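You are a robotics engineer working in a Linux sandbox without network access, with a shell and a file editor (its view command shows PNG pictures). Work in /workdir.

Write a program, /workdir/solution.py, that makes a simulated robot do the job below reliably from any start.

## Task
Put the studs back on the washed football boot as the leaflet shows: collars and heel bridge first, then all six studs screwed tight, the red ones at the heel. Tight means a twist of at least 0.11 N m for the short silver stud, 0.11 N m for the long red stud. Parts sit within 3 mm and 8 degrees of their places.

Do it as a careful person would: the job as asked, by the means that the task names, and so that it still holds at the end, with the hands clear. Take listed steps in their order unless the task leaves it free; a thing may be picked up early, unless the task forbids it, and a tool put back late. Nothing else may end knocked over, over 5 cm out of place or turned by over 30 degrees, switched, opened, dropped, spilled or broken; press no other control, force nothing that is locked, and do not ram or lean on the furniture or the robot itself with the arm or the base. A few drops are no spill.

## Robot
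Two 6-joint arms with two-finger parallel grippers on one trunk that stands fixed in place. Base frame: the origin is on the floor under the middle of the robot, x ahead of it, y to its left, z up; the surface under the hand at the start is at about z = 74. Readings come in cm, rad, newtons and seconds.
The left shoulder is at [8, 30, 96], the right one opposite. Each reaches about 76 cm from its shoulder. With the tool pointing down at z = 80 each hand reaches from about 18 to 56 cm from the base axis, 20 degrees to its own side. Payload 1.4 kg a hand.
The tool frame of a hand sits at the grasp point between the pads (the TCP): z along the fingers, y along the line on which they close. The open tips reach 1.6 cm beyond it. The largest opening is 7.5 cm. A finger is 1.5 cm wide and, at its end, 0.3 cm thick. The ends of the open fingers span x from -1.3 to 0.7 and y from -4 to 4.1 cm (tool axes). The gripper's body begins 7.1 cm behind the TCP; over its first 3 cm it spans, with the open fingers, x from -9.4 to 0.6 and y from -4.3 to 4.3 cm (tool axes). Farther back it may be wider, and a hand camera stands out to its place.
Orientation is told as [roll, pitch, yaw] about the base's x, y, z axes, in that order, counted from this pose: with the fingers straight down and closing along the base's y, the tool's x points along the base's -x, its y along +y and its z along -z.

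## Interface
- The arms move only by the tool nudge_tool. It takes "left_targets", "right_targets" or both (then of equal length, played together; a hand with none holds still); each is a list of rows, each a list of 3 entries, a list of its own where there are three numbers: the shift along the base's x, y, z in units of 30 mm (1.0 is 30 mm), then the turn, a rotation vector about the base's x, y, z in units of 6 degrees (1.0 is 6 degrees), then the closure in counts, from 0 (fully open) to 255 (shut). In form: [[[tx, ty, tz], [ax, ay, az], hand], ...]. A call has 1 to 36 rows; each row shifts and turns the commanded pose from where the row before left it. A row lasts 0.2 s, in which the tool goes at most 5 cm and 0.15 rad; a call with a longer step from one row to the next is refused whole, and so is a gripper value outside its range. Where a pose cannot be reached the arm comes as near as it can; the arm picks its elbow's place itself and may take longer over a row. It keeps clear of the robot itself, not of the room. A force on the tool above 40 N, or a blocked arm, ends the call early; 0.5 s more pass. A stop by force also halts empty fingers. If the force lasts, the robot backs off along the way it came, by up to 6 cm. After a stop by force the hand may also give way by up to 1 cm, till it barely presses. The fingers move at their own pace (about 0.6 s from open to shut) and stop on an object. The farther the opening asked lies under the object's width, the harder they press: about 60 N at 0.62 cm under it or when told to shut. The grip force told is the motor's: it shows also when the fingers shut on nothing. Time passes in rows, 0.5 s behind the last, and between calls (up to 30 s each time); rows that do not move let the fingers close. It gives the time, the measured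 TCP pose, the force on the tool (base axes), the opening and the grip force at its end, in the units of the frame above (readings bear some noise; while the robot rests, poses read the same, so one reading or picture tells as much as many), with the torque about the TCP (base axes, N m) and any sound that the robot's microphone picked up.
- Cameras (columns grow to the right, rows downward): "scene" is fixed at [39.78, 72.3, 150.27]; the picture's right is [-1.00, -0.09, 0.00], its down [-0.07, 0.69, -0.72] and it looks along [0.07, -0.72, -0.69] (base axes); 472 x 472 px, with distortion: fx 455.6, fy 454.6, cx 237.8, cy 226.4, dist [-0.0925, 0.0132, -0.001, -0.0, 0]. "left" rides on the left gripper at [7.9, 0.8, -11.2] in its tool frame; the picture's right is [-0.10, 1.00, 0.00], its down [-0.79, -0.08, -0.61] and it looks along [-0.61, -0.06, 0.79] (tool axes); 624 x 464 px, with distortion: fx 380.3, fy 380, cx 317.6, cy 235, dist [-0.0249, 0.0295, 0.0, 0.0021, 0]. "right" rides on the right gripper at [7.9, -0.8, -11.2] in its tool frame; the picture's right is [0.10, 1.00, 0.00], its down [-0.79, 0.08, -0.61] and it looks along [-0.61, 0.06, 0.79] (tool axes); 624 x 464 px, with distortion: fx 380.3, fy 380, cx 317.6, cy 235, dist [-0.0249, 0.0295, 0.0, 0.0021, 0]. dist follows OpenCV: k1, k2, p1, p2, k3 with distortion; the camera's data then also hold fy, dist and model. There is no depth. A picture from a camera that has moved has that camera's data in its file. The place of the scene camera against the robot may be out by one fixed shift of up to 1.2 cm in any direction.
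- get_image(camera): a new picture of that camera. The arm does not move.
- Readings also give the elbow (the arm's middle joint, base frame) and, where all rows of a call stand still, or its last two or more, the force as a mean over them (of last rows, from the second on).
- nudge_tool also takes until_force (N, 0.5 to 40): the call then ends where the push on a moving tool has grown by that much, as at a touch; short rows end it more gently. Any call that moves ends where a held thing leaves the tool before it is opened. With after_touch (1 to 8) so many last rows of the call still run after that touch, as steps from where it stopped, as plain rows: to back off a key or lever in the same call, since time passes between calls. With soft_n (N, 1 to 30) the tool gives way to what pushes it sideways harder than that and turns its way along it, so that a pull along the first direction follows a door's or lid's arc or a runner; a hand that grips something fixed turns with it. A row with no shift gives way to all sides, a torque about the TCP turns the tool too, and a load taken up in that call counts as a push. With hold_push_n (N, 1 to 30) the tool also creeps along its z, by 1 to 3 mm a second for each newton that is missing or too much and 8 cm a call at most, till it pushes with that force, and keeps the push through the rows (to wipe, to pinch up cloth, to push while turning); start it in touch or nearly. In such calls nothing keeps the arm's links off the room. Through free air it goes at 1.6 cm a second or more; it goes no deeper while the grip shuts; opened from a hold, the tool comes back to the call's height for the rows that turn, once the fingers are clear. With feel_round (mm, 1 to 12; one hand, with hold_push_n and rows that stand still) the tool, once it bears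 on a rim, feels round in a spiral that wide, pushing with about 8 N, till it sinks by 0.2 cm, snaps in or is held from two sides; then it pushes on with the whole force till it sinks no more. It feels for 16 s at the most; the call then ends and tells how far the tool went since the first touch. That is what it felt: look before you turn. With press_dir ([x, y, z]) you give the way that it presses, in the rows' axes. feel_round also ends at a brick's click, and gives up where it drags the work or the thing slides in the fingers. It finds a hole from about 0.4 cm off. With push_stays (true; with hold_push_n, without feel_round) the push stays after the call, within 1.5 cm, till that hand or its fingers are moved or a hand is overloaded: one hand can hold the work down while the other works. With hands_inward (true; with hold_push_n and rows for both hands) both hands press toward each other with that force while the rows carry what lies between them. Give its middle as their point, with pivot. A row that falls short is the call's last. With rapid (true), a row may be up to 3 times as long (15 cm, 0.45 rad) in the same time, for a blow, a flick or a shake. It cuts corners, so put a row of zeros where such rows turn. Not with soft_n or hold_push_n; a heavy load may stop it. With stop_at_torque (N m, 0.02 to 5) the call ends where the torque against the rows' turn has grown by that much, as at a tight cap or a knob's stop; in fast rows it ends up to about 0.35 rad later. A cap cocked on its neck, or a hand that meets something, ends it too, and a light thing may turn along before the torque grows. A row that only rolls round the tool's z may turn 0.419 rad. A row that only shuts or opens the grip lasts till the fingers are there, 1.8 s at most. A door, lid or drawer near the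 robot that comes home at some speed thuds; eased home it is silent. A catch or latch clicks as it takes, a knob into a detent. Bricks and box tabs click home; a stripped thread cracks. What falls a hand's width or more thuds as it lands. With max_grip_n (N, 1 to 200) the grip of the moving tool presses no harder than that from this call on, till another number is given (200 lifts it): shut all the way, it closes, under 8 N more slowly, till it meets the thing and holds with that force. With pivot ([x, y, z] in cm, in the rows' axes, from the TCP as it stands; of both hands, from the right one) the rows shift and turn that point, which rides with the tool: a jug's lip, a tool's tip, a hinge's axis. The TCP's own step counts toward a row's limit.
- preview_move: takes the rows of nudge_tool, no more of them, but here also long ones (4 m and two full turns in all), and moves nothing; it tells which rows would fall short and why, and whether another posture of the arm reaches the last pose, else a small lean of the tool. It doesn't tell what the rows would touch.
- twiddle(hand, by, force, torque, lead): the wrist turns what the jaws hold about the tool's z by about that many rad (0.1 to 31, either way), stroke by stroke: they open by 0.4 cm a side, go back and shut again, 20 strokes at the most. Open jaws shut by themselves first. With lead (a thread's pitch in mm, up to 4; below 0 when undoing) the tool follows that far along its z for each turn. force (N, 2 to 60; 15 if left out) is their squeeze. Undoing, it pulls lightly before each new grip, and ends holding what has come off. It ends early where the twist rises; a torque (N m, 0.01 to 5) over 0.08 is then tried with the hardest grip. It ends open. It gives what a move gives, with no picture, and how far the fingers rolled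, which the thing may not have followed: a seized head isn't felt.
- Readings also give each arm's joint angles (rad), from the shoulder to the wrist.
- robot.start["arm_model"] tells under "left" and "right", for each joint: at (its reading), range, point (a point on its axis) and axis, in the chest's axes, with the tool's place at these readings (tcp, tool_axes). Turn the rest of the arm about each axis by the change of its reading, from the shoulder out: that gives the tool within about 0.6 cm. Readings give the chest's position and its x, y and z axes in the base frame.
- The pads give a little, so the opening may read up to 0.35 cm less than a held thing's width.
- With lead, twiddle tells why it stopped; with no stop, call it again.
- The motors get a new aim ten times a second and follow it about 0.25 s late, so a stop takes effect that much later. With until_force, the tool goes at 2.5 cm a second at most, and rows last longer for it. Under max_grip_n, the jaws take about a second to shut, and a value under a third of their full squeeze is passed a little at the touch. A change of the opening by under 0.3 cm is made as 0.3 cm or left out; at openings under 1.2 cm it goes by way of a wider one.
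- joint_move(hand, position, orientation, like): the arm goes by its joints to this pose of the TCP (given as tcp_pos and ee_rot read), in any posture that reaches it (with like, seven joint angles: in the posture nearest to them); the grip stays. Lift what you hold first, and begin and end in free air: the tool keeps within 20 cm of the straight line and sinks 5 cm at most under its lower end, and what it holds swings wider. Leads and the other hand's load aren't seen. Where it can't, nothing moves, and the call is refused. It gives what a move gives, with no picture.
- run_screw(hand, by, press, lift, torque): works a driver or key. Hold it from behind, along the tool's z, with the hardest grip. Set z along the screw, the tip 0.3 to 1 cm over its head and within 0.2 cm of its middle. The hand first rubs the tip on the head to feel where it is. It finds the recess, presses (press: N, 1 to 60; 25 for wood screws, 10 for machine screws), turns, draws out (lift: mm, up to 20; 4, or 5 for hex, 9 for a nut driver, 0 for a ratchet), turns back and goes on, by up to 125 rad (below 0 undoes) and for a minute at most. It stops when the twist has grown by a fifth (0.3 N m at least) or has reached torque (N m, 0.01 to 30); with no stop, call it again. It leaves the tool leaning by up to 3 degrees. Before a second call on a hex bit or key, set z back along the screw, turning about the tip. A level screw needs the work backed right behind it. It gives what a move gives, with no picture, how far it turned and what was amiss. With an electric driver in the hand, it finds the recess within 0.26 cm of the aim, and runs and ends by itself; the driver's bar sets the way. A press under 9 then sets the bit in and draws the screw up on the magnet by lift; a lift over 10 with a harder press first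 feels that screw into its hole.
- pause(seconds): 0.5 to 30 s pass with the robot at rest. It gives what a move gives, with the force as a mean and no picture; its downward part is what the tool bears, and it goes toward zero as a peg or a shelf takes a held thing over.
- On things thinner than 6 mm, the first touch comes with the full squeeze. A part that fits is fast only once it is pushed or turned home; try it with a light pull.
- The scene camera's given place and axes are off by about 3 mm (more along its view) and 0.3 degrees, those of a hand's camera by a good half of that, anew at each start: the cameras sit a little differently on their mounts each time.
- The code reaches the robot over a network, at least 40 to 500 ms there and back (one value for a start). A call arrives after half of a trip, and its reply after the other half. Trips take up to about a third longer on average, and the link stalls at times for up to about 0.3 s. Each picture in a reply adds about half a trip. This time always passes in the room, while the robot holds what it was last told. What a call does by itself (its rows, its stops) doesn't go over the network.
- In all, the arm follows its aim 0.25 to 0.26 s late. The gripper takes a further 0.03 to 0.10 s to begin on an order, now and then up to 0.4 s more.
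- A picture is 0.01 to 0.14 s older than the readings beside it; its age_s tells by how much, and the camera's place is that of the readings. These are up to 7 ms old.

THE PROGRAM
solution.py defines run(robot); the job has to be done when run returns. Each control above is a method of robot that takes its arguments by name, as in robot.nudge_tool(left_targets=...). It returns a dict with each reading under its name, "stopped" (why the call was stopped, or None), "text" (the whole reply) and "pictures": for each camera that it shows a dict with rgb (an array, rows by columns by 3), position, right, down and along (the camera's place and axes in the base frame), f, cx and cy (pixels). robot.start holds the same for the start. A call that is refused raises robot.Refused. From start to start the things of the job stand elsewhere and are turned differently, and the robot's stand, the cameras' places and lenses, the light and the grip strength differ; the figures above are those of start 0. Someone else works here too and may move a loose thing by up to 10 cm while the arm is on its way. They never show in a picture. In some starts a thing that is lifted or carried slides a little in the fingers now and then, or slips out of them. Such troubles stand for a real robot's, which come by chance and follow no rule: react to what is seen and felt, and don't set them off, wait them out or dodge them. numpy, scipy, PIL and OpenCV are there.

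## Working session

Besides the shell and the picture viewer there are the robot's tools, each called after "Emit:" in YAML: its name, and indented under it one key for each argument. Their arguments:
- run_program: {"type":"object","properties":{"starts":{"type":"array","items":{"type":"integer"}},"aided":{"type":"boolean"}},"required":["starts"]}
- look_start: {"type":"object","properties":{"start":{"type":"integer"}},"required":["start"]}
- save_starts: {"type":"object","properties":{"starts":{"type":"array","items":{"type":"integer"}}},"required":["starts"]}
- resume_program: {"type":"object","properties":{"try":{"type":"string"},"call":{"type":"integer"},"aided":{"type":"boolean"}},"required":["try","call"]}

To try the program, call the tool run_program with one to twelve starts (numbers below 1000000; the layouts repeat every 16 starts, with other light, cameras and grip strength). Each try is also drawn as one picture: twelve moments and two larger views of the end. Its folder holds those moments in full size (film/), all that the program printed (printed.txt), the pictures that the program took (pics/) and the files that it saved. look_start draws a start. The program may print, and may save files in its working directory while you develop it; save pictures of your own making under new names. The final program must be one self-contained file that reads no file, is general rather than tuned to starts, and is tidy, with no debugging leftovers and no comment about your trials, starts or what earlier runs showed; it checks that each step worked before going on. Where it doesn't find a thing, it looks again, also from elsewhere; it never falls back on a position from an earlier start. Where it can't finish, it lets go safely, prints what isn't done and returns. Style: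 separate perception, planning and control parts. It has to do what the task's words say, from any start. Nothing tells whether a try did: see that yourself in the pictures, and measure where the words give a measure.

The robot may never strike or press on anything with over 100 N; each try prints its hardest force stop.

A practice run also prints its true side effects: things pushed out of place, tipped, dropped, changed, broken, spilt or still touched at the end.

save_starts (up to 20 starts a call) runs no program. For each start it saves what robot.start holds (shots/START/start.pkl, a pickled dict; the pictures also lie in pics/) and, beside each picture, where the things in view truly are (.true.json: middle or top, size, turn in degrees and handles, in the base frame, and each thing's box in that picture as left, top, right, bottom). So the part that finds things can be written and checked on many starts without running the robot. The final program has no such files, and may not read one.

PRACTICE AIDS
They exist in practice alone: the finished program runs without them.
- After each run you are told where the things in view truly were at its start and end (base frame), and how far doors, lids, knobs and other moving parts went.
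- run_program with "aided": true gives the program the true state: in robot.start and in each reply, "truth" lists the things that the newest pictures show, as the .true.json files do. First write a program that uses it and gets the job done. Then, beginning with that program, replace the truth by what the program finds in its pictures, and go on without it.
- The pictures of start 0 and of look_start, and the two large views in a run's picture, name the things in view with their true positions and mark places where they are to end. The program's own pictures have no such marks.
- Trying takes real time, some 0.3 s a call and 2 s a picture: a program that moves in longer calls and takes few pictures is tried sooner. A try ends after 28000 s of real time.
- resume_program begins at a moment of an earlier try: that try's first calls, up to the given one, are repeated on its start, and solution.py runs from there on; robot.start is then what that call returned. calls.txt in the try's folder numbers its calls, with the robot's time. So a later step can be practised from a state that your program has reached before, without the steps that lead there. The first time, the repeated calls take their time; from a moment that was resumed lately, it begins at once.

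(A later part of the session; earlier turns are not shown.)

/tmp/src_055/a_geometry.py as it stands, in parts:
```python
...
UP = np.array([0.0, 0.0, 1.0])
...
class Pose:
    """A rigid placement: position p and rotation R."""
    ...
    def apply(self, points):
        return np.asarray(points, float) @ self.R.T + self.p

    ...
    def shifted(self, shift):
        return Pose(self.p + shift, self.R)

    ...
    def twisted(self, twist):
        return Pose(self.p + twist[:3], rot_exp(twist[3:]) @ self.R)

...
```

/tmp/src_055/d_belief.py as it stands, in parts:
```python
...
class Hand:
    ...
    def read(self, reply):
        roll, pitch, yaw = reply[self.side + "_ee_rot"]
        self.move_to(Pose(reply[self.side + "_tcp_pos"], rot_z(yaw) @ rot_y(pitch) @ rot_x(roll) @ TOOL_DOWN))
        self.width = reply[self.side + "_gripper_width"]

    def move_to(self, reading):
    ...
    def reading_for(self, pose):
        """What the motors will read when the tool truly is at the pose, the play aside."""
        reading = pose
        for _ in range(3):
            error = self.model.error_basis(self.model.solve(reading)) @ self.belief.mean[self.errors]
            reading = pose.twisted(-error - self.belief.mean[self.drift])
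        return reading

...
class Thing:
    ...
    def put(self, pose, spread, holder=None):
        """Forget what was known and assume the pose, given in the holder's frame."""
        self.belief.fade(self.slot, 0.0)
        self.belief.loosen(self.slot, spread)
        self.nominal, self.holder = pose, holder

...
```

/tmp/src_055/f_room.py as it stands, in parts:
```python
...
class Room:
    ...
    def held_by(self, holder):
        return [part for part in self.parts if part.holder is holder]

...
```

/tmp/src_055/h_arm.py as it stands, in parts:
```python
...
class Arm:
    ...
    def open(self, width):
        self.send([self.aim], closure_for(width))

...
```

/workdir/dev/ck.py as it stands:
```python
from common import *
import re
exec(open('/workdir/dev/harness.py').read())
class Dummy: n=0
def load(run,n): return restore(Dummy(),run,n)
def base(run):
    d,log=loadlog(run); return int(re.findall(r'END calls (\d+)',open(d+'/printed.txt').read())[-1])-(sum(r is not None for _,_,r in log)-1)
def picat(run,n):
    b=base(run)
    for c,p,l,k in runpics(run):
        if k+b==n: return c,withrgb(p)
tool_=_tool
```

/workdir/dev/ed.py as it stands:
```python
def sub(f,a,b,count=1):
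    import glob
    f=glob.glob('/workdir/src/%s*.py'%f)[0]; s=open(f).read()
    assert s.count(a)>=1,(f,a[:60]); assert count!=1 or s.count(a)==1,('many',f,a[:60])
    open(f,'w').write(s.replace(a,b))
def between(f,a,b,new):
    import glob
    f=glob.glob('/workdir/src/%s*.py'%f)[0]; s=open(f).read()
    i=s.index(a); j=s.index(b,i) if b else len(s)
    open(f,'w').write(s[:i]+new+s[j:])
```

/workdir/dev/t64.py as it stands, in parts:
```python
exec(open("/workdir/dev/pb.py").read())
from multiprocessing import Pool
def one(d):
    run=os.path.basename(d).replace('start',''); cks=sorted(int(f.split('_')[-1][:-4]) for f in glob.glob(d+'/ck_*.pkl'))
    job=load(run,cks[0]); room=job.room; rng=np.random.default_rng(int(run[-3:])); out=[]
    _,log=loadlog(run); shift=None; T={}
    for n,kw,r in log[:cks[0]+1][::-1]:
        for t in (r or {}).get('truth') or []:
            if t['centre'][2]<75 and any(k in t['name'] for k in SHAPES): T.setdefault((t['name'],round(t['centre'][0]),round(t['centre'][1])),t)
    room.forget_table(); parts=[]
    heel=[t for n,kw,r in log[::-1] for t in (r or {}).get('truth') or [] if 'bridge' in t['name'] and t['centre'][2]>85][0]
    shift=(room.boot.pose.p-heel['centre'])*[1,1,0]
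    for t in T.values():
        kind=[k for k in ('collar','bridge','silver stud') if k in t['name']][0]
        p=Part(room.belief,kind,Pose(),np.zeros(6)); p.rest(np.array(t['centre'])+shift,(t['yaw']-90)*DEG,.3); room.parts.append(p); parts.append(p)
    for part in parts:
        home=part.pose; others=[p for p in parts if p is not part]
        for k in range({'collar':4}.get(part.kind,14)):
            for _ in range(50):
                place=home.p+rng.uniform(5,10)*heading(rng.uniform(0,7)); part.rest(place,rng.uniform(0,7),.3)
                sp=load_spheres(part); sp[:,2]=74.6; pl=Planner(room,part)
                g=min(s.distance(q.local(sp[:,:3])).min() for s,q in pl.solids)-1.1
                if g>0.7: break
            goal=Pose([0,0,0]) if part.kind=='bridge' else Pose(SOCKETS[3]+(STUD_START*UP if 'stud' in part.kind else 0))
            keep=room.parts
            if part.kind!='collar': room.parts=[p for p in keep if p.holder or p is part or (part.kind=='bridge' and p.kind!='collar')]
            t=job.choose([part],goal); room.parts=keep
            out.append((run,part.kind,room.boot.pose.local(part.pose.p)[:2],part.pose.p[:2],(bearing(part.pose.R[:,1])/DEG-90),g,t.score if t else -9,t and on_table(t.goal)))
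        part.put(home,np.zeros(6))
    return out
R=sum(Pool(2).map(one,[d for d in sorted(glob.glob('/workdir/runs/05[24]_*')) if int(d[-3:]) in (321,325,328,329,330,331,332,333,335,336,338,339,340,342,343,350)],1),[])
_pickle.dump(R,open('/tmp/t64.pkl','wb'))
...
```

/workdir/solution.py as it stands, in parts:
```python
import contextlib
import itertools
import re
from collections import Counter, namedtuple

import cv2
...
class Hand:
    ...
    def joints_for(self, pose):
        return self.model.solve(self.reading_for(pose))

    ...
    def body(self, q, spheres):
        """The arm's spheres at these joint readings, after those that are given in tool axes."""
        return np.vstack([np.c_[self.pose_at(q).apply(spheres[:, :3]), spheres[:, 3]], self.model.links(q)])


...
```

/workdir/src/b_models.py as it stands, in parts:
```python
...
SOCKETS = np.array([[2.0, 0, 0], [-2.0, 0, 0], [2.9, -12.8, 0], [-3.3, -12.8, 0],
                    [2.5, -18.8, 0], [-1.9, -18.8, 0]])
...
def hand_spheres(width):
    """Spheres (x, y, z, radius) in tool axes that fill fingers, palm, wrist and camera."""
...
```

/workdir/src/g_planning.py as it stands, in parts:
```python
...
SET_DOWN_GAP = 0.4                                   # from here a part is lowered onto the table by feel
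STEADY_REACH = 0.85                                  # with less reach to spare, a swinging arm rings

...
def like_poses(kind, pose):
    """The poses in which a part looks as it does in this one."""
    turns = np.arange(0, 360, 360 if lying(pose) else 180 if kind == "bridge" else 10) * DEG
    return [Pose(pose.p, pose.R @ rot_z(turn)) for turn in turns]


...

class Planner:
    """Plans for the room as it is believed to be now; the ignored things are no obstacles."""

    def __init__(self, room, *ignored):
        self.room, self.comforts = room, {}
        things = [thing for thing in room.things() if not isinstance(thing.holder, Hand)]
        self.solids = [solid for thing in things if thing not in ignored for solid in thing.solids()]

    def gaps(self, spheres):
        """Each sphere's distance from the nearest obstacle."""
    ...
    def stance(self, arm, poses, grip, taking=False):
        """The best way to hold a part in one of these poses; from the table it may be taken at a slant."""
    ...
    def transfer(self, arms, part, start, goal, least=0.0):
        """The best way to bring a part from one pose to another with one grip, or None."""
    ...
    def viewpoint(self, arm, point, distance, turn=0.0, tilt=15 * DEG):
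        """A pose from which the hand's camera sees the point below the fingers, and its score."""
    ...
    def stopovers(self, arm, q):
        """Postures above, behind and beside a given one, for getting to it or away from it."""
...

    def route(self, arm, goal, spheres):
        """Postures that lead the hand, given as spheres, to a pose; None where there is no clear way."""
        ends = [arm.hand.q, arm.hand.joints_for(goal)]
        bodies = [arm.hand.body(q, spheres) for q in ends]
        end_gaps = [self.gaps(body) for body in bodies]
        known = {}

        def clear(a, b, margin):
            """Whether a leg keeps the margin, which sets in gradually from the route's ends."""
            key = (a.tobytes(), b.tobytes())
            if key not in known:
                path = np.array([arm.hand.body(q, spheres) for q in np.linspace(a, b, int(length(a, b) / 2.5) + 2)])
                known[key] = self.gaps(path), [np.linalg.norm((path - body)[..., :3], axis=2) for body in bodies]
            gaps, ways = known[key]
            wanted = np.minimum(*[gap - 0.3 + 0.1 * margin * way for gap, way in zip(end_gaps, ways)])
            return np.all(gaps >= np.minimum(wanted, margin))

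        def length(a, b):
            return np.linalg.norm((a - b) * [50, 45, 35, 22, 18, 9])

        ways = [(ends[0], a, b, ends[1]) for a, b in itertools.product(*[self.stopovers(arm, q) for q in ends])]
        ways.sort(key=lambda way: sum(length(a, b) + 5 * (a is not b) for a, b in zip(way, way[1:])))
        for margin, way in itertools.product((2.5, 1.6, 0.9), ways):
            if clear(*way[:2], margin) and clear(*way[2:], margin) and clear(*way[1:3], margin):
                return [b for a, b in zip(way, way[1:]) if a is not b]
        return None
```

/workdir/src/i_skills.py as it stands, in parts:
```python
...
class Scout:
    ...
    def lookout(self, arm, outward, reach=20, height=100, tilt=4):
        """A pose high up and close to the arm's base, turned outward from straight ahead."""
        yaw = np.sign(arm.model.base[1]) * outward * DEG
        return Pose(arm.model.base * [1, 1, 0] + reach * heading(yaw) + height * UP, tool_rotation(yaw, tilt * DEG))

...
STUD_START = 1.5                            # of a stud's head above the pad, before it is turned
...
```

```bash
cd /workdir/dev; cat pb.py; cat harness.py; ls ../runs/054_start338/ | head -30
```

```text
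exec(open("/workdir/dev/ck.py").read())
class Playback:
    Refused=RuntimeError
    def __init__(s,run):
        d,s.log=loadlog(run); s.start=dict(s.log[0][2]); s.k=0
        s.start['pictures']={c:withrgb(dict(p,file=d+'/pics/000_%s.png'%c)) for c,p in s.start['pictures'].items()}
        s.pics={n:p for c,p,l,n in runpics(run)}
    def __getattr__(s,name):
        def call(**kw):
            s.k+=1; nm,kw0,r=s.log[s.k]; assert nm==name,(s.k,nm,name)
            return dict(r,pictures={kw['camera']:withrgb(s.pics[s.k])}) if name=='get_image' else r
        return call
def snap(name,obj):
    with open('/tmp/snap/%s.pkl'%name,'wb') as f: _Pick(f).dump(obj)
def unsnap(path):
    with open(path,'rb') as f: u=_Unpick(f); u.robot=None; return u.load()

# ---- development harness (not part of the final program) ----
import pickle as _pickle, traceback as _tb, sys as _sys, os as _os, time as _time
np.set_printoptions(precision=2, suppress=True, linewidth=200)
class Log:
    def __init__(s, robot):
        s.robot=robot; s.start=robot.start; s.Refused=robot.Refused; s.n=0; s.last=robot.start; s.npic=0
        s.log=[('start',{},s.strip(robot.start))]
    def strip(s,r):
        r=dict(r); r['pictures']={c:{k:v for k,v in p.items() if k!='rgb'} for c,p in (r.get('pictures') or {}).items()}; return r
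    def __getattr__(s,name):
        f=getattr(s.robot,name)
        def call(**kw):
            r=f(**kw); s.log.append((name,kw,s.strip(r))); s.n+=1
            if 'left_tcp_pos' in r: s.last=r
            return r
        return call
    def note(s,name,**kw): s.log.append((name,kw,None))
    def save(s): _pickle.dump(s.log,open('log.pkl','wb'))
_R=None
_T=None
def say(*a):
    global _T
    _T=_T or open('trace.txt','w')
    print(_R.n if _R else '-',*a,file=_T,flush=True)
def show(arm,tag=''):
    h=arm.hand; e=arm.aim.twist_to(h.reading)
    say(tag,arm.side[0],'p',h.pose.p,'lag',e[:3],'F',np.array(_R.last[arm.side+'_force']),'w',h.width)
def run(robot):
    global _R
    _R=robot=Log(robot)
    try: main(robot)
    except Exception: _tb.print_exc(file=_sys.stdout)
    finally: robot.save(); say('END calls',robot.n); print('END calls',robot.n,'time',robot.last['time_s'],'cpu %.0f'%_time.process_time())
_NM={'collar':'collar','bridge':'bridge','red stud':'red','silver stud':'silver'}
def truth(name,near):
    for n,kw,r in _R.log[::-1]:
        if r and r.get('truth'):
            T=[t for t in r['truth'] if name in t['name'] and level_gap(t['centre'],near)<3]
            if T: t=min(T,key=lambda t:level_gap(t['centre'],near)); return (t['centre'],t['yaw'],t['tilt'])
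class _Pick(_pickle.Pickler):
    def persistent_id(s,o):
        if isinstance(o,Log): return 'robot'
        if isinstance(o,type) and globals().get(o.__name__) is o: return 'g:'+o.__name__
        return _NAMES.get(id(o))
class _Unpick(_pickle.Unpickler):
    def persistent_load(s,k): return s.robot if k=='robot' else _OBJS[k] if k in _OBJS else globals().get(k[2:],SILVER_HEAD)
_OBJS={'o:'+k:v for k,v in list(globals().items()) if isinstance(v,Shape)}; _OBJS.update({'a:'+k:v for k,v in ARMS.items()}); _NAMES={id(v):k for k,v in _OBJS.items()}
def checkpoint(state,tag=''):
    with open('ck_%d.pkl'%_R.n,'wb') as f: _Pick(f).dump(state)
    say('CHECKPOINT',tag,'t=%.0f'%_R.last['time_s'])
def restore(robot,run,n):
    run=run.replace('_','_start') if 'start' not in run else run
    import glob
    with open(glob.glob('/workdir/runs/%s*/ck_%d.pkl'%(run,n))[0],'rb') as f:
        u=_Unpick(f); u.robot=robot; robot.n=n; return u.load()
def _wrap(cls,name,before=None,after=None):
    f=getattr(cls,name)
    def g(*a,**k):
        if before: before(*a,**k)
        r=f(*a,**k)
        if after: after(r,*a,**k)
        return r
    setattr(cls,name,g)
def _tool(p): return '%s y%.0f t%.0f'%(p.p,(bearing(p.R[:,1])-np.pi/2)/DEG,np.arctan2(-p.R[2,0],-p.R[2,2])/DEG)
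def _draw(v,things,tag):
    im=np.clip(v.picture.rgb,0,255).astype(np.uint8).copy()
    for t in things:
        for part in t.parts:
            if part[0].hue or isinstance(t,Part):
                o=v.outline(t,part)
                if o:
                    for u in o.pixels: im[int(round(u[1])),int(round(u[0]))]=(0,255,255)
    cv2.imwrite('fit_%04d.jpg'%_R.n,im[::-1,::-1,::-1] if v.camera.holder else im[...,::-1],[cv2.IMWRITE_JPEG_QUALITY,92])
_W=[]
def trace(level=1):
    _wrap(Job,'do',before=lambda j,step:checkpoint(j,str(step)))
    _wrap(Job,'choose',after=lambda r,*a:r and say('choose %.2f'%r.score,r.arm.side,r.part.kind,r.part.pose.p,'grip',_tool(r.part.pose@r.grip.tool),'to',r.goal.p))
    _wrap(Mishap,'__init__',before=lambda m,*a:say('MISHAP',*a,' '.join(_W[-20:]),_W.clear() or ''))
    _wrap(Room,'study',after=lambda r,room,v:say('study',room.boot and room.boot.pose.p,'leaf %.2f'%room.leaflet_score,room.block and room.block.pose.p,[(p.kind[:3],*np.round(p.pose.p[:2]).astype(int).tolist()) for p in room.parts if p.holder is not room.boot]))
    _wrap(Arm,'lower',after=lambda r,arm,pose,*a,**k:show(arm,'lowered %s'%(np.array([arm.ahead,np.cross(UP,arm.ahead),UP])@(arm.hand.pose.p-pose.p))))
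    _wrap(Fitter,'take',after=lambda r,f,arm,part,grip:say('took',arm.hand.width,part.local.p-grip.tool.inverse().p))
    _wrap(Planner,'sweep',after=lambda r,p,arm,*a:say('sweep',arm.side,'%.2f'%r[0],r[1] and np.degrees(r[1:])))
    _wrap(Wrench,'tighten',before=lambda w:_W.clear(),after=lambda r,w:say('tight',truth(_NM[w.part.kind],w.part.pose.p),'strokes',sum(x[0]=='|' for x in _W),' '.join(x.split()[1][1:] for x in _W if x[0]=='|'),'::',' '.join(_W[-22:]),_W.clear() or ''))
    _wrap(Wrench,'grip',after=lambda r,w:_W.append('|%d z%+.1f %.2f'%(_R.n,w.arm.hand.pose.p[2]-w.at(w.first).p[2],w.arm.hand.width)))
    _wrap(Wrench,'arc',after=lambda r,w,*a:w.arm.closure==255 and _W.append('%.2f'%w.arm.hand.width))
    _wrap(Fitter,'catches',after=lambda r,f,arm,*a:show(arm,'catches %s'%r))
    _wrap(Fitter,"start_stud",after=lambda r,f,arm,part,place:say('started',truth(_NM[part.kind],part.pose.p)))
    _wrap(Fitter,'seat',after=lambda r,f,arm,part,place:say('seated',part.pose.p,truth(_NM[part.kind],part.pose.p)))
    _wrap(View,'fit',after=lambda r,v,*t:_draw(v,t,''))
    _wrap(Room,'refit',after=lambda r,room,v,part,*a:(not part.holder and 'stud' in part.kind and _draw(v,[part],''),say(' refit',r,part.kind,part.pose.p,'h%.0f'%(bearing(part.pose.R[:,1])/DEG-90))))
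    if level>1:
        _wrap(View,'fit',after=lambda r,v,*t:say(' fit',' | '.join(' '.join('%s%.2f'%(getattr(k,'kind',k.parts[0][0].hue)[:2],x) for x in xs) for k,xs in r.items() if xs)))
        _wrap(View,'agreement',after=lambda r,v,t:say(' agree %.2f'%r))
        _wrap(Planner,'route',after=lambda r,p,arm,goal,s:say(' route',arm.side[0],r and len(r),_tool(goal)))
        _wrap(Arm,'shut',after=lambda r,arm,f:(f!=SCREW_FORCE or not 1.2<r<1.6) and show(arm,' shut'))
        _wrap(Arm,'play',after=lambda r,arm,*a,**k:(r or 'out of reach' in _R.last['text']) and show(arm,' STOP '+(r or 'out of reach')[:70]))
calls.txt
ck_1112.pkl
ck_125.pkl
ck_159.pkl
ck_20.pkl
ck_225.pkl
ck_377.pkl
ck_523.pkl
ck_54.pkl
ck_666.pkl
ck_814.pkl
ck_93.pkl
ck_953.pkl
film
film.png
fit_0000.jpg
fit_0005.jpg
fit_0007.jpg
fit_0009.jpg
fit_0011.jpg
fit_0014.jpg
fit_0016.jpg
fit_0018.jpg
fit_0020.jpg
fit_0021.jpg
fit_0023.jpg
fit_0025.jpg
fit_0028.jpg
fit_0039.jpg
fit_0041.jpg
```

```bash
cd /workdir/dev; cat > t80.py <<'E'
exec(open("/workdir/dev/pb.py").read())
from multiprocessing import Pool
import time
def goto(arm,pose,width):
    arm.hand.reading=None; arm.hand.move_to(arm.hand.reading_for(pose)); arm.hand.width=width
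def routes(job,t):
    room,arm,part,grip=job.room,t.arm,t.part,t.grip; bad=[]
    goto(arm,job.scout.lookout(arm,55),7.5)
    place=part.holder.pose.apply([0,0,2.5]) if part.holder else part.middle
    s,vp=Planner(room).viewpoint(arm,place,27)
    st=Planner(room,part).stance(arm,like_poses(part.kind,part.pose),grip,taking=True)
    pre=st.tool.shifted(3.5*st.way)
    if Planner(room).route(arm,pre,hand_spheres(7.5)) is None: bad.append('park>pre')
    if vp is None: bad.append('noview')
    else:
        if Planner(room).route(arm,vp,hand_spheres(7.5)) is None: bad.append('park>view')
        goto(arm,vp,7.5)
        if Planner(room).route(arm,pre,hand_spheres(7.5)) is None: bad.append('view>pre')
    goto(arm,st.tool.shifted(2.5*st.way),grip.width)
    P=Planner(room,part); end=P.stance(arm,like_poses(part.kind,t.goal),grip).tool.shifted(3.5*UP)
    if P.route(arm,end,hand_spheres(grip.width)) is None: bad.append('pre>goal')
    if P.route(arm,job.scout.lookout(arm,55),hand_spheres(grip.width+1.7)) is None: bad.append('pre>park')
    return bad
def one(d):
    run=os.path.basename(d).replace('start',''); cks=sorted(int(f.split('_')[-1][:-4]) for f in glob.glob(d+'/ck_*.pkl'))
    rng=np.random.default_rng(int(run[-3:])); out=[]
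    job=load(run,cks[5]); room=job.room
    home=room.block.pose
    for k in range(3):
        pose=home.twisted(np.r_[rng.normal(0,1.5,2)*(k>0),0,0,0,rng.normal(0,.2)*(k>0)]); room.block.put(pose,np.zeros(6))
        for part in room.held_by(room.block)[::-1][:6:2]+room.held_by(room.block)[-2:-1]:
            socket=SOCKETS[rng.integers(2) if 'red' in part.kind else 2+rng.integers(4)]
            goal=room.boot.pose@Pose(socket+STUD_START*UP)
            for arm in job.rig.arms:
                t=Planner(room,part).transfer([arm],part,part.pose,goal,0.15)
                if t: out.append((run,k,part.kind,arm.side,t.score,routes(job,t),part.pose.p))
    return out
t0=time.time()
R=sum(Pool(2).map(one,[d for d in sorted(glob.glob('/workdir/runs/05[24]_*')) if int(d[-3:]) in (321,325,328,329,330,331,332,333,335,336,338,339,340,342,343,350)],1),[])
print(len(R),time.time()-t0)
for r in R:
    if r[5]: print(*r[:4],'%.2f'%r[4],*r[5:], 'other %s'%['%.2f'%o[4] for o in R if o[:2]==r[:2] and o[3]!=r[3] and np.allclose(o[6],r[6])])
E
timeout 550 python t80.py | tail -50
```

```text
268 73.44646525382996
052_325 0 red stud left 0.32 ['park>pre'] [ 46.7  -26.34  76.  ] other ['0.97']
052_325 1 red stud left 0.91 ['park>pre'] [ 44.13 -22.04  76.  ] other ['0.97']
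052_331 0 silver stud left 0.94 ['park>pre'] [ 43.54 -23.02  76.  ] other ['1.00']
052_331 2 silver stud left 0.94 ['park>pre'] [ 44.47 -23.46  76.  ] other ['1.00']
054_338 0 red stud left 0.95 ['park>pre'] [ 47.9  -20.36  76.  ] other ['0.96']
054_338 1 red stud left 0.86 ['park>pre'] [ 48.3  -17.93  76.  ] other ['0.96']
054_340 2 red stud left 0.95 ['park>pre'] [ 47.27 -20.61  76.  ] other ['0.95']
054_340 2 red stud left 0.87 ['park>pre'] [ 45.01 -16.61  76.  ] other ['0.95']
054_350 0 red stud left 0.94 ['park>pre'] [49.27 -7.72 76.  ] other ['0.11']
054_350 1 red stud left 0.81 ['park>pre'] [50.7  -6.96 76.  ] other []
```

```bash
cd /workdir/dev; cat > /tmp/e.py <<'E'
from ed import *
sub('a_','import contextlib\nimport itertools\n','import contextlib\nimport functools\nimport heapq\nimport itertools\n')
sub('g_','''class Planner:
''','''def shortest_way(lengths, is_open):
    """Numbers of the nodes that lead from the first to the last by few, short and open legs, or None."""
    queue, reached = [(0.0, 0.0, [0])], set()
    while queue:
        _, cost, way = heapq.heappop(queue)
        if way[-1] in reached or (len(way) > 1 and not is_open(*way[-2:])):
            continue
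        if way[-1] == len(lengths) - 1:
            return way
        reached.add(way[-1])
        for node, total in enumerate(cost + lengths[way[-1]] + STOP_COST):
            heapq.heappush(queue, (total + lengths[node, -1], total, [*way, node]))
    return None


class Planner:
''')
sub('g_','''STEADY_REACH = 0.85 ''','''JOINT_LEVERS = np.array([50, 45, 35, 22, 18, 9])     # about how far each joint moves the hand per rad
STOP_COST = 5.0                                      # a stop on a route counts as this much way
STEADY_REACH = 0.85 ''')
between('g_','''        ends = [arm.hand.q, arm.hand.joints_for(goal)]''',None,'''        ends = [arm.hand.q, arm.hand.joints_for(goal)]
        bodies = [arm.hand.body(q, spheres) for q in ends]
        end_gaps = [self.gaps(body) for body in bodies]
        nodes = np.array(self.stopovers(arm, ends[0]) + self.stopovers(arm, ends[1])[::-1])
        lengths = np.linalg.norm((nodes[:, None] - nodes) * JOINT_LEVERS, axis=2)

        @functools.lru_cache(None)
        def leg(a, b):
            postures = np.linspace(nodes[a], nodes[b], int(lengths[a, b] / 2.5) + 2)
            path = np.array([arm.hand.body(q, spheres) for q in postures])
            return self.gaps(path), [np.linalg.norm((path - body)[..., :3], axis=2) for body in bodies]

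        def clear(margin, a, b):
            """Whether a leg keeps the margin, which sets in gradually from the route's ends."""
            gaps, ways = leg(a, b)
            wanted = np.minimum(*[gap - 0.3 + 0.1 * margin * way for gap, way in zip(end_gaps, ways)])
            return np.all(gaps >= np.minimum(wanted, margin))

        for margin in (2.5, 1.6, 0.9):
            way = shortest_way(lengths, functools.partial(clear, margin))
            if way:
                return [nodes[node] for node in way[1:]]
        return None
''')
E
PYTHONPATH=.:$PYTHONPATH python /tmp/e.py; cat ck.py | head -20; cp /workdir/solution.py /tmp/keep_solution.py
cat > t81.py <<'E'
src=open('t80.py').read()
exec(src[:src.index('t0=time.time()')])
old=open('/tmp/src_055/g_planning.py').read(); import textwrap
exec(textwrap.dedent(old[old.index('    def route('):]).replace('def route','def old_route'))
new_route=Planner.route; S=[]
def both(p,arm,goal,sph):
    t=time.process_time(); a=old_route(p,arm,goal,sph); t1=time.process_time(); b=new_route(p,arm,goal,sph); t2=time.process_time()
    same=a is not None and b is not None and len(a)==len(b) and np.allclose(a,b)
    S.append((same,a and len(a),b and len(b),t1-t,t2-t1)); return b
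Planner.route=both
def two(d): S.clear(); return one(d),list(S)
R=Pool(2).map(two,[d for d in sorted(glob.glob('/workdir/runs/05[24]_*')) if int(d[-3:]) in (321,325,328,329,330,331,332,333,335,336,338,339,340,342,343,350)],1)
S=sum((r[1] for r in R),[]); R=sum((r[0] for r in R),[])
print(len(R),'bad',[r for r in R if r[5]]); print(Counter(s[:3] for s in S)); T=np.array([s[3:] for s in S]); print(T.mean(0),T.max(0))
E
timeout 570 python t81.py | tail; cmp /workdir/solution.py /tmp/keep_solution.py
```

```text
from common import *
import re
exec(open('/workdir/dev/harness.py').read())
class Dummy: n=0
def load(run,n): return restore(Dummy(),run,n)
def base(run):
    d,log=loadlog(run); return int(re.findall(r'END calls (\d+)',open(d+'/printed.txt').read())[-1])-(sum(r is not None for _,_,r in log)-1)
def picat(run,n):
    b=base(run)
    for c,p,l,k in runpics(run):
        if k+b==n: return c,withrgb(p)
tool_=_tool
268 bad []
Counter({(True, 1, 1): 679, (True, 2, 2): 492, (False, 2, 3): 68, (False, 3, 3): 49, (True, 3, 3): 38, (False, None, 3): 7, (False, None, 4): 3, (False, 3, 4): 3, (False, 2, 4): 1})
[0.09 0.12] [0.95 2.07]
```

```bash
cd /workdir; cat src/[a-y]_*.py > solution.py; awk 'length>120{print FNR": "$0}' solution.py; python -c "import solution; print('ok')"; sed -n 5,16p src/g_planning.py; cp -r src /tmp/src_056; cp solution.py /tmp/solution_056.py
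```

```text
ok

Grip = namedtuple("Grip", "tool width merit")        # the tool's pose in the frame of the part
Stance = namedtuple("Stance", "score tool way")      # the way leads up from the tool's pose
Transfer = namedtuple("Transfer", "score arm part grip goal")
TIP_LIFT = 0.25
OPEN_BY = 1.7
HEX_WIDTH = 1.4
ON_FLATS = 1.35                                      # the jaws read less than this on a head's flats
SCREW_OPENING = 2.9
SET_DOWN_GAP = 0.4                                   # from here a part is lowered onto the table by feel
JOINT_LEVERS = np.array([50, 45, 35, 22, 18, 9])     # about how far each joint moves the hand per rad
STOP_COST = 5.0                                      # a stop on a route counts as this much way
```

Emit:
run_program:
  starts: [412,413,414,415,416,417,418,419,420,421,422,423]
  aided: false

```text
start 412: the program ran to its end; ended at 1853 s after 1070 calls; force stops 0; side effects: none; picture: runs/056_start412/film.png
truly, at the start (base frame, cm): yellow stud collar middle [36.8, 15.6, 74.5], turned -67.0 degrees; yellow stud collar middle [53.1, 26.3, 74.5], turned 59.0 degrees; yellow stud collar middle [39.7, 5.4, 74.5], turned 8.0 degrees; yellow stud collar middle [57.5, 24.2, 74.5], turned -6.0 degrees; white heel bridge middle [56.0, 16.7, 74.5], turned -1.0 degrees; short silver stud middle [43.2, -34.8, 76.0], turned -69.0 degrees; short silver stud middle [44.8, -39.1, 76.0], turned -52.0 degrees; short silver stud middle [47.4, -33.2, 76.0], turned -35.0 degrees; short silver stud middle [49.0, -37.4, 76.0], turned -18.0 degrees; long red stud middle [51.6, -31.5, 76.3], turned -1.0 degrees; long red stud middle [53.2, -35.8, 76.3], turned 16.0 degrees; stud block middle [48.2, -35.3, 75.0],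 turned -69.0 degrees
truly, at the end (base frame, cm): yellow stud collar middle [52.8, -11.0, 89.8], turned -106.0 degrees; yellow stud collar middle [48.0, -17.0, 89.8], turned 23.0 degrees; yellow stud collar middle [52.4, -17.0, 89.8], turned -47.0 degrees; yellow stud collar middle [46.6, -11.0, 89.8], turned -75.0 degrees; white heel bridge middle [50.0, 1.8, 89.8], turned 91.0 degrees; short silver stud middle [52.4, -17.0, 90.3], turned -66.0 degrees; short silver stud middle [46.6, -11.0, 90.3], turned -73.0 degrees; short silver stud middle [48.0, -17.0, 90.3], turned -64.0 degrees; short silver stud middle [52.8, -11.0, 90.3], turned -5.0 degrees; long red stud middle [52.0, 1.8, 90.6], turned 12.0 degrees; long red stud middle [48.0, 1.8, 90.6], turned 12.0 degrees; stud block middle [47.6, -35.3, 75.0], turned -68.0 degrees

start 413: the program ran to its end; ended at 2111 s after 1117 calls; force stops 0; side effects: none; picture: runs/056_start413/film.png
truly, at the start (base frame, cm): yellow stud collar middle [45.4, 22.4, 74.5], turned -78.0 degrees; yellow stud collar middle [51.4, 23.0, 74.5], turned -81.0 degrees; yellow stud collar middle [59.1, 17.1, 74.5], turned 92.0 degrees; yellow stud collar middle [43.6, 28.3, 74.5], turned -114.0 degrees; white heel bridge middle [59.0, 33.9, 74.5], turned 153.0 degrees; short silver stud middle [41.2, -24.9, 76.0], turned -66.0 degrees; short silver stud middle [43.1, -29.1, 76.0], turned -49.0 degrees; short silver stud middle [45.3, -23.1, 76.0], turned -32.0 degrees; short silver stud middle [47.2, -27.3, 76.0], turned -15.0 degrees; long red stud middle [49.4, -21.2, 76.3], turned 2.0 degrees; long red stud middle [51.3, -25.4, 76.3], turned 19.0 degrees; stud block middle [46.2, -25.2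, 75.0], turned -66.0 degrees; leaflet middle [79.8, -12.8, 87.3], turned -107.0 degrees
truly, at the end (base frame, cm): yellow stud collar middle [57.4, -12.1, 89.8], turned -120.0 degrees; yellow stud collar middle [57.8, -6.0, 89.8], turned -111.0 degrees; yellow stud collar middle [51.7, -6.0, 89.8], turned 44.0 degrees; yellow stud collar middle [53.0, -12.0, 89.8], turned 158.0 degrees; white heel bridge middle [55.0, 6.7, 89.8], turned 90.0 degrees; short silver stud middle [57.8, -6.0, 90.3], turned -66.0 degrees; short silver stud middle [53.0, -12.0, 90.3], turned -71.0 degrees; short silver stud middle [51.7, -6.0, 90.3], turned -86.0 degrees; short silver stud middle [57.4, -12.0, 90.3], turned -9.0 degrees; long red stud middle [57.0, 6.8, 90.6], turned 11.0 degrees; long red stud middle [53.0, 6.8, 90.6], turned 7.0 degrees; stud block middle [45.9, -25.3, 75.0], turned -65.0 degrees

start 414: the program ran to its end; ended at 2115 s after 1115 calls; force stops 0; side effects: none; picture: runs/056_start414/film.png
truly, at the start (base frame, cm): yellow stud collar middle [41.6, 39.6, 74.5], turned 118.0 degrees; yellow stud collar middle [61.6, 27.4, 74.5], turned -64.0 degrees; yellow stud collar middle [43.0, 49.6, 74.5], turned -170.0 degrees; white heel bridge middle [67.7, 37.2, 74.5], turned -142.0 degrees; short silver stud middle [42.8, -2.7, 76.0], turned -128.0 degrees; short silver stud middle [48.3, -20.0, 74.7], turned -84.0 degrees; short silver stud middle [46.3, -5.4, 76.0], turned -94.0 degrees; short silver stud middle [43.5, -9.1, 76.0], turned -77.0 degrees; long red stud middle [49.8, -8.2, 76.3], turned -60.0 degrees; long red stud middle [47.0, -11.8, 76.3], turned -43.0 degrees; stud block middle [44.9, -7.2, 75.0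], turned -128.0 degrees; leaflet middle [80.5, 10.3, 87.3], turned -93.0 degrees
truly, at the end (base frame, cm): yellow stud collar middle [52.4, 2.9, 89.8], turned 62.0 degrees; yellow stud collar middle [52.8, 9.0, 89.8], turned -155.0 degrees; yellow stud collar middle [46.7, 9.0, 89.8], turned -76.0 degrees; yellow stud collar middle [48.1, 3.0, 89.8], turned 101.0 degrees; white heel bridge middle [50.0, 21.7, 89.8], turned -90.0 degrees; short silver stud middle [48.0, 3.0, 90.3], turned 131.0 degrees; short silver stud middle [46.6, 9.0, 90.3], turned 30.0 degrees; short silver stud middle [52.9, 9.0, 90.3], turned -106.0 degrees; short silver stud middle [52.4, 3.0, 90.3], turned -141.0 degrees; long red stud middle [48.0, 21.8, 90.6], turned -98.0 degrees; long red stud middle [52.0, 21.8, 90.6], turned -41.0 degrees; black drip cup middle [-6.7, -68.3, 75.0], turned 175.0 degrees
Trouble: the bridge is not where it was.

start 415: the program ran to its end; ended at 2025 s after 1161 calls; force stops 0; side effects: none; picture: runs/056_start415/film.png
truly, at the start (base frame, cm): yellow stud collar middle [33.5, 26.0, 74.5], turned 90.0 degrees; yellow stud collar middle [42.1, 32.7, 74.5], turned -157.0 degrees; yellow stud collar middle [54.2, 26.4, 74.5], turned 79.0 degrees; yellow stud collar middle [48.2, 29.9, 74.5], turned -100.0 degrees; white heel bridge middle [57.3, 38.0, 74.5], turned 168.0 degrees; short silver stud middle [49.4, -20.0, 76.0], turned -85.0 degrees; short silver stud middle [49.8, -24.6, 76.0], turned -68.0 degrees; short silver stud middle [53.9, -19.6, 76.0], turned -51.0 degrees; short silver stud middle [54.3, -24.2, 76.0], turned -34.0 degrees; long red stud middle [58.4, -19.2, 76.3], turned -17.0 degrees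; long red stud middle [58.8, -23.8, 76.3], turned 0.0 degrees; stud block middle [54.1, -21.9, 75.0], turned -85.0 degrees; leaflet middle [71.6, 11.6, 87.3], turned -91.0 degrees
truly, at the end (base frame, cm): yellow stud collar middle [52.5, -2.0, 89.8], turned 46.0 degrees; yellow stud collar middle [48.0, -2.0, 89.8], turned 100.0 degrees; yellow stud collar middle [46.7, 4.0, 89.8], turned 95.0 degrees; yellow stud collar middle [52.8, 4.0, 89.8], turned -142.0 degrees; white heel bridge middle [50.0, 16.7, 89.8], turned 90.0 degrees; short silver stud middle [52.4, -2.0, 90.3], turned -42.0 degrees; short silver stud middle [52.8, 4.0, 90.3], turned -43.0 degrees; short silver stud middle [48.0, -2.0, 90.3], turned -56.0 degrees; short silver stud middle [46.6, 4.0, 90.3], turned -46.0 degrees; long red stud middle [52.0, 16.8, 90.6], turned -2.0 degrees; long red stud middle [48.0, 16.8, 90.6], turned 24.0 degrees; black drip cup middle [-6.7, -73.3, 75.0], turned 175.0 degrees

start 416: the program ran to its end; ended at 2452 s after 1161 calls; force stops 0; side effects: none; picture: runs/056_start416/film.png
truly, at the start (base frame, cm): yellow stud collar middle [52.4, 26.4, 74.5], turned 75.0 degrees; yellow stud collar middle [57.7, 38.1, 74.5], turned 165.0 degrees; yellow stud collar middle [44.5, 16.1, 74.5], turned 145.0 degrees; yellow stud collar middle [62.6, 16.6, 74.5], turned -84.0 degrees; white heel bridge middle [73.0, 19.2, 74.5], turned 116.0 degrees; short silver stud middle [42.3, -24.1, 76.0], turned -95.0 degrees; short silver stud middle [41.8, -28.7, 76.0], turned -78.0 degrees; short silver stud middle [46.7, -24.5, 76.0], turned -61.0 degrees; short silver stud middle [46.3, -29.1, 76.0], turned -44.0 degrees; long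 red stud middle [51.2, -25.0, 76.3], turned -27.0 degrees; long red stud middle [50.8, -29.5, 76.3], turned -10.0 degrees; stud block middle [46.5, -26.8, 75.0], turned -95.0 degrees
truly, at the end (base frame, cm): yellow stud collar middle [51.6, -6.0, 89.8], turned -1.0 degrees; yellow stud collar middle [57.9, -6.0, 89.8], turned 101.0 degrees; yellow stud collar middle [57.4, -12.0, 89.8], turned 118.0 degrees; yellow stud collar middle [53.0, -12.0, 89.8], turned -150.0 degrees; white heel bridge middle [55.0, 6.7, 89.8], turned 90.0 degrees; short silver stud middle [51.7, -6.0, 90.3], turned -116.0 degrees; short silver stud middle [53.0, -12.0, 90.3], turned -117.0 degrees; short silver stud middle [57.4, -12.0, 90.3], turned -65.0 degrees; short silver stud middle [57.8, -6.0, 90.3], turned -64.0 degrees; long red stud middle [53.0, 6.8, 90.6], turned -49.0 degrees; long red stud middle [57.0, 6.8, 90.6], turned -17.0 degrees; stud block middle [45.9, -27.0, 75.0], turned -96.0 degrees

start 417: the program ran to its end; ended at 2114 s after 1164 calls; force stops 0; side effects: none; picture: runs/056_start417/film.png
truly, at the start (base frame, cm): yellow stud collar middle [34.6, 35.1, 74.5], turned 16.0 degrees; yellow stud collar middle [38.7, 49.1, 74.5], turned -49.0 degrees; yellow stud collar middle [53.6, 34.7, 74.5], turned -128.0 degrees; yellow stud collar middle [54.5, 27.7, 74.5], turned -51.0 degrees; white heel bridge middle [77.0, 37.6, 74.5], turned -70.0 degrees; short silver stud middle [50.0, -5.5, 74.7], turned 152.0 degrees; short silver stud middle [40.9, -18.1, 76.0], turned -62.0 degrees; short silver stud middle [44.4, -12.7, 76.0], turned -45.0 degrees; short silver stud middle [45.3, -17.2, 76.0], turned -28.0 degrees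; long red stud middle [48.8, -11.9, 76.3], turned -11.0 degrees; long red stud middle [49.7, -16.4, 76.3], turned 6.0 degrees; stud block middle [44.8, -15.0, 75.0], turned -79.0 degrees
truly, at the end (base frame, cm): yellow stud collar middle [48.1, 3.0, 89.8], turned -81.0 degrees; yellow stud collar middle [46.6, 9.0, 89.8], turned -105.0 degrees; yellow stud collar middle [52.4, 3.0, 89.8], turned 180.0 degrees; yellow stud collar middle [52.8, 9.0, 89.8], turned -6.0 degrees; white heel bridge middle [50.0, 21.7, 89.8], turned -90.0 degrees; short silver stud middle [46.6, 9.0, 90.3], turned 125.0 degrees; short silver stud middle [52.9, 9.0, 90.3], turned -96.0 degrees; short silver stud middle [52.4, 3.0, 90.3], turned -55.0 degrees; short silver stud middle [48.0, 3.0, 90.3], turned -84.0 degrees; long red stud middle [52.0, 21.8, 90.6], turned -39.0 degrees; long red stud middle [48.0, 21.8, 90.6], turned 25.0 degrees
Trouble: the collar is not where it was.

start 418: the program ran to its end; ended at 2258 s after 1088 calls; force stops 0; side effects: none; picture: runs/056_start418/film.png
truly, at the start (base frame, cm): yellow stud collar middle [38.8, 19.6, 74.5], turned -72.0 degrees; yellow stud collar middle [53.8, 29.1, 74.5], turned 114.0 degrees; yellow stud collar middle [43.4, 12.7, 74.5], turned 93.0 degrees; yellow stud collar middle [43.8, 31.0, 74.5], turned 57.0 degrees; white heel bridge middle [75.6, 27.8, 74.5], turned 127.0 degrees; short silver stud middle [39.5, -23.7, 76.0], turned -68.0 degrees; short silver stud middle [41.3, -27.9, 76.0], turned -51.0 degrees; short silver stud middle [43.7, -22.0, 76.0], turned -34.0 degrees; short silver stud middle [45.4, -26.2, 76.0], turned -17.0 degrees; long red stud middle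 [47.9, -20.3, 76.3], turned 0.0 degrees; long red stud middle [49.6, -24.6, 76.3], turned 17.0 degrees; stud block middle [44.6, -24.1, 75.0], turned -68.0 degrees; leaflet middle [72.0, -2.7, 87.3], turned -86.0 degrees
truly, at the end (base frame, cm): yellow stud collar middle [52.5, -7.0, 89.8], turned -106.0 degrees; yellow stud collar middle [52.8, -1.0, 89.8], turned 71.0 degrees; yellow stud collar middle [46.6, -1.0, 89.8], turned 19.0 degrees; yellow stud collar middle [48.0, -7.0, 89.8], turned -5.0 degrees; white heel bridge middle [50.0, 11.7, 89.8], turned 90.0 degrees; short silver stud middle [52.4, -7.0, 90.3], turned -57.0 degrees; short silver stud middle [52.8, -1.0, 90.3], turned -57.0 degrees; short silver stud middle [48.0, -7.0, 90.3], turned -55.0 degrees; short silver stud middle [46.7, -1.0, 90.3], turned -101.0 degrees; long red stud middle [52.0, 11.8, 90.6], turned 12.0 degrees; long red stud middle [48.0, 11.8, 90.6], turned 23.0 degrees; stud block middle [43.8, -24.3, 75.0], turned -67.0 degrees
Trouble: the bridge is not where it was.

start 419: the program ran to its end; ended at 1841 s after 1092 calls; force stops 0; side effects: none; picture: runs/056_start419/film.png
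truly, at the start (base frame, cm): yellow stud collar middle [34.0, -16.4, 74.5], turned -95.0 degrees; yellow stud collar middle [45.8, -10.2, 74.5], turned 93.0 degrees; yellow stud collar middle [62.0, -13.3, 74.5], turned 42.0 degrees; yellow stud collar middle [58.6, 2.3, 74.5], turned -158.0 degrees; white heel bridge middle [51.0, -4.9, 74.5], turned -99.0 degrees; short silver stud middle [48.8, -43.9, 76.0], turned -106.0 degrees; short silver stud middle [47.5, -48.4, 76.0], turned -89.0 degrees; short silver stud middle [53.1, -45.2, 76.0], turned -72.0 degrees; short silver stud middle [51.8, -49.6, 76.0], turned -55.0 degrees; long red stud middle [57.4, -46.5, 76.3], turned -38.0 degrees; long red stud middle [56.1, -50.9, 76.3], turned -21.0 degrees; stud block middle [52.5, -47.4, 75.0], turned -106.0 degrees
truly, at the end (base frame, cm): yellow stud collar middle [46.6, -31.0, 89.8], turned -158.0 degrees; yellow stud collar middle [48.0, -37.0, 89.8], turned 8.0 degrees; yellow stud collar middle [52.8, -31.0, 89.8], turned 17.0 degrees; yellow stud collar middle [52.4, -37.0, 89.8], turned 109.0 degrees; white heel bridge middle [50.0, -18.2, 89.8], turned -92.0 degrees; short silver stud middle [48.0, -37.0, 90.3], turned 67.0 degrees; short silver stud middle [52.4, -37.0, 90.3], turned -115.0 degrees; short silver stud middle [46.6, -31.0, 90.3], turned -152.0 degrees; short silver stud middle [52.9, -31.0, 90.3], turned -128.0 degrees; long red stud middle [48.0, -18.2, 90.6], turned -102.0 degrees; long red stud middle [52.0, -18.2, 90.6], turned -83.0 degrees; stud block middle [51.9, -47.3, 75.0], turned -107.0 degrees

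start 420: the program ran to its end; ended at 2294 s after 1102 calls; force stops 0; side effects: none; picture: runs/056_start420/film.png
truly, at the start (base frame, cm): yellow stud collar middle [47.4, 27.5, 74.5], turned -7.0 degrees; yellow stud collar middle [47.4, 41.1, 74.5], turned 165.0 degrees; yellow stud collar middle [58.6, 17.7, 74.5], turned 42.0 degrees; yellow stud collar middle [51.7, 31.7, 74.5], turned -17.0 degrees; white heel bridge middle [65.3, 30.9, 74.5], turned 5.0 degrees; short silver stud middle [35.9, -18.5, 76.0], turned -71.0 degrees; short silver stud middle [37.4, -22.9, 76.0], turned -54.0 degrees; short silver stud middle [40.2, -17.1, 76.0], turned -37.0 degrees; short silver stud middle [41.7, -21.4, 76.0], turned -20.0 degrees; long red stud middle [44.4, -15.6, 76.3], turned -3.0 degrees; long red stud middle [45.9, -19.9, 76.3], turned 14.0 degrees; stud block middle [40.9, -19.2, 75.0], turned -71.0 degrees; leaflet middle [77.8, -7.2, 87.3], turned -86.0 degrees
truly, at the end (base frame, cm): yellow stud collar middle [52.4, -7.0, 89.8], turned -61.0 degrees; yellow stud collar middle [48.1, -7.0, 89.8], turned 110.0 degrees; yellow stud collar middle [46.7, -1.0, 89.8], turned 29.0 degrees; yellow stud collar middle [52.9, -1.0, 89.8], turned -59.0 degrees; white heel bridge middle [50.0, 11.7, 89.8], turned -90.0 degrees; short silver stud middle [52.4, -7.0, 90.3], turned -158.0 degrees; short silver stud middle [48.0, -7.0, 90.3], turned -63.0 degrees; short silver stud middle [52.8, -1.0, 90.3], turned -53.0 degrees; short silver stud middle [46.6, -1.0, 90.3], turned -47.0 degrees; long red stud middle [52.0, 11.8, 90.6], turned -48.0 degrees; long red stud middle [48.0, 11.8, 90.6], turned 24.0 degrees; stud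 block middle [40.4, -19.4, 75.0], turned -70.0 degrees

start 421: the program ran to its end; ended at 1959 s after 1132 calls; force stops 0; side effects: none; picture: runs/056_start421/film.png
truly, at the start (base frame, cm): yellow stud collar middle [28.2, 4.3, 74.5], turned 68.0 degrees; yellow stud collar middle [33.8, 23.0, 74.5], turned -116.0 degrees; yellow stud collar middle [44.3, 23.0, 74.5], turned -73.0 degrees; short silver stud middle [38.9, -21.3, 76.0], turned -92.0 degrees; short silver stud middle [51.6, -31.6, 74.7], turned 78.0 degrees; short silver stud middle [43.4, -21.5, 76.0], turned -58.0 degrees; short silver stud middle [43.2, -26.1, 76.0], turned -41.0 degrees; long red stud middle [47.9, -21.7, 76.3], turned -24.0 degrees; long red stud middle [47.7, -26.3, 76.3], turned -7.0 degrees; stud block middle [43.3, -23.8, 75.0], turned -92.0 degrees
truly, at the end (base frame, cm): yellow stud collar middle [46.6, -6.0, 89.8], turned 23.0 degrees; yellow stud collar middle [52.4, -12.0, 89.8], turned -178.0 degrees; yellow stud collar middle [48.0, -12.0, 89.8], turned 45.0 degrees; yellow stud collar middle [52.8, -6.0, 89.8], turned -130.0 degrees; white heel bridge middle [50.0, 6.7, 89.8], turned 90.0 degrees; short silver stud middle [52.9, -6.0, 90.3], turned -163.0 degrees; short silver stud middle [46.7, -6.0, 90.3], turned 55.0 degrees; short silver stud middle [48.0, -12.0, 90.3], turned -65.0 degrees; short silver stud middle [52.4, -12.0, 90.3], turned -69.0 degrees; long red stud middle [48.0, 6.8, 90.6], turned -53.0 degrees; long red stud middle [52.0, 6.8, 90.6], turned 8.0 degrees; stud block middle [42.8, -23.6, 75.0], turned -92.0 degrees

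start 422: the program ran to its end; ended at 1961 s after 1157 calls; force stops 0; side effects: none; picture: runs/056_start422/film.png
truly, at the start (base frame, cm): yellow stud collar middle [19.6, 41.0, 74.5], turned 69.0 degrees; yellow stud collar middle [42.5, 50.3, 74.5], turned -122.0 degrees; yellow stud collar middle [33.2, 63.3, 74.5], turned -70.0 degrees; white heel bridge middle [29.9, 46.2, 74.5], turned -156.0 degrees; short silver stud middle [55.7, 16.3, 76.0], turned -69.0 degrees; short silver stud middle [57.3, 12.0, 76.0], turned -52.0 degrees; short silver stud middle [59.9, 17.9, 76.0], turned -35.0 degrees; short silver stud middle [61.5, 13.6, 76.0], turned -18.0 degrees; long red stud middle [64.1, 19.5, 76.3], turned -1.0 degrees; long red stud middle [65.7, 15.2, 76.3], turned 16.0 degrees; stud block middle [60.7, 15.7, 75.0], turned -69.0 degrees; leaflet middle [56.7, 59.0, 87.3], turned -42.0 degrees; black drip cup middle [61.2, -63.6, 75.0], turned -140.0 degrees
truly, at the end (base frame, cm): yellow stud collar middle [44.3, 28.8, 89.8], turned -47.0 degrees; yellow stud collar middle [48.7, 33.1, 89.8], turned -30.0 degrees; yellow stud collar middle [49.5, 25.4, 89.8], turned -172.0 degrees; yellow stud collar middle [52.6, 28.5, 89.8], turned -162.0 degrees; white heel bridge middle [37.6, 40.2, 89.8], turned -45.0 degrees; short silver stud middle [49.5, 25.5, 90.3], turned 179.0 degrees; short silver stud middle [52.6, 28.6, 90.3], turned -113.0 degrees; short silver stud middle [44.3, 28.7, 90.3], turned -94.0 degrees; short silver stud middle [48.7, 33.1, 90.3], turned -24.0 degrees; long red stud middle [39.0, 41.6, 90.6], turned -50.0 degrees; long red stud middle [36.2, 38.7, 90.6], turned -19.0 degrees

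start 423: the program ran to its end; ended at 443 s after 280 calls; force stops 0; side effects: none; picture: runs/056_start423/film.png
truly, at the start (base frame, cm): yellow stud collar middle [35.1, 13.7, 74.5], turned 6.0 degrees; yellow stud collar middle [43.5, 17.8, 74.5], turned -135.0 degrees; yellow stud collar middle [51.5, 9.0, 74.5], turned -157.0 degrees; yellow stud collar middle [37.5, 19.4, 74.5], turned -68.0 degrees; white heel bridge middle [62.3, 16.4, 74.5], turned -170.0 degrees; short silver stud middle [43.4, -38.6, 76.0], turned -59.0 degrees; short silver stud middle [45.7, -42.6, 76.0], turned -42.0 degrees; short silver stud middle [47.2, -36.4, 76.0], turned -25.0 degrees; short silver stud middle [49.6, -40.3, 76.0], turned -8.0 degrees; long red stud middle [51.1, -34.1, 76.3], turned 9.0 degrees; long red stud middle [53.5, -38.0, 76.3], turned 26.0 degrees; stud block middle [48.4, -38.3, 75.0], turned -59.0 degrees; leaflet middle [74.2, -10.6, 87.3], turned -100.0 degrees
truly, at the end (base frame, cm): yellow stud collar middle [52.4, -17.0, 89.8], turned -26.0 degrees; yellow stud collar middle [48.0, -17.0, 89.8], turned -168.0 degrees; yellow stud collar middle [46.7, -11.0, 89.8], turned -126.0 degrees; yellow stud collar middle [52.8, -11.0, 89.8], turned -108.0 degrees; white heel bridge middle [33.3, -15.2, 74.5], turned -82.0 degrees; short silver stud middle [43.4, -38.6, 76.0], turned -59.0 degrees; short silver stud middle [45.7, -42.6, 76.0], turned -42.0 degrees; short silver stud middle [47.2, -36.4, 76.0], turned -25.0 degrees; short silver stud middle [49.6, -40.3, 76.0], turned -8.0 degrees; long red stud middle [51.1, -34.1, 76.3], turned 9.0 degrees; long red stud middle [53.5, -38.0, 76.3], turned 26.0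 degrees; stud block middle [48.4, -38.3, 75.0], turned -59.0 degrees
Trouble: the bridge is not where it was.
Trouble: no clear way for the left arm.
Trouble: no clear way for the left arm.
Trouble: no clear way for the left arm.
Trouble: no clear way for the left arm.
Trouble: no clear way for the left arm.
Not done: 1 x bridge, 4 x silver stud, 2 x red stud
```

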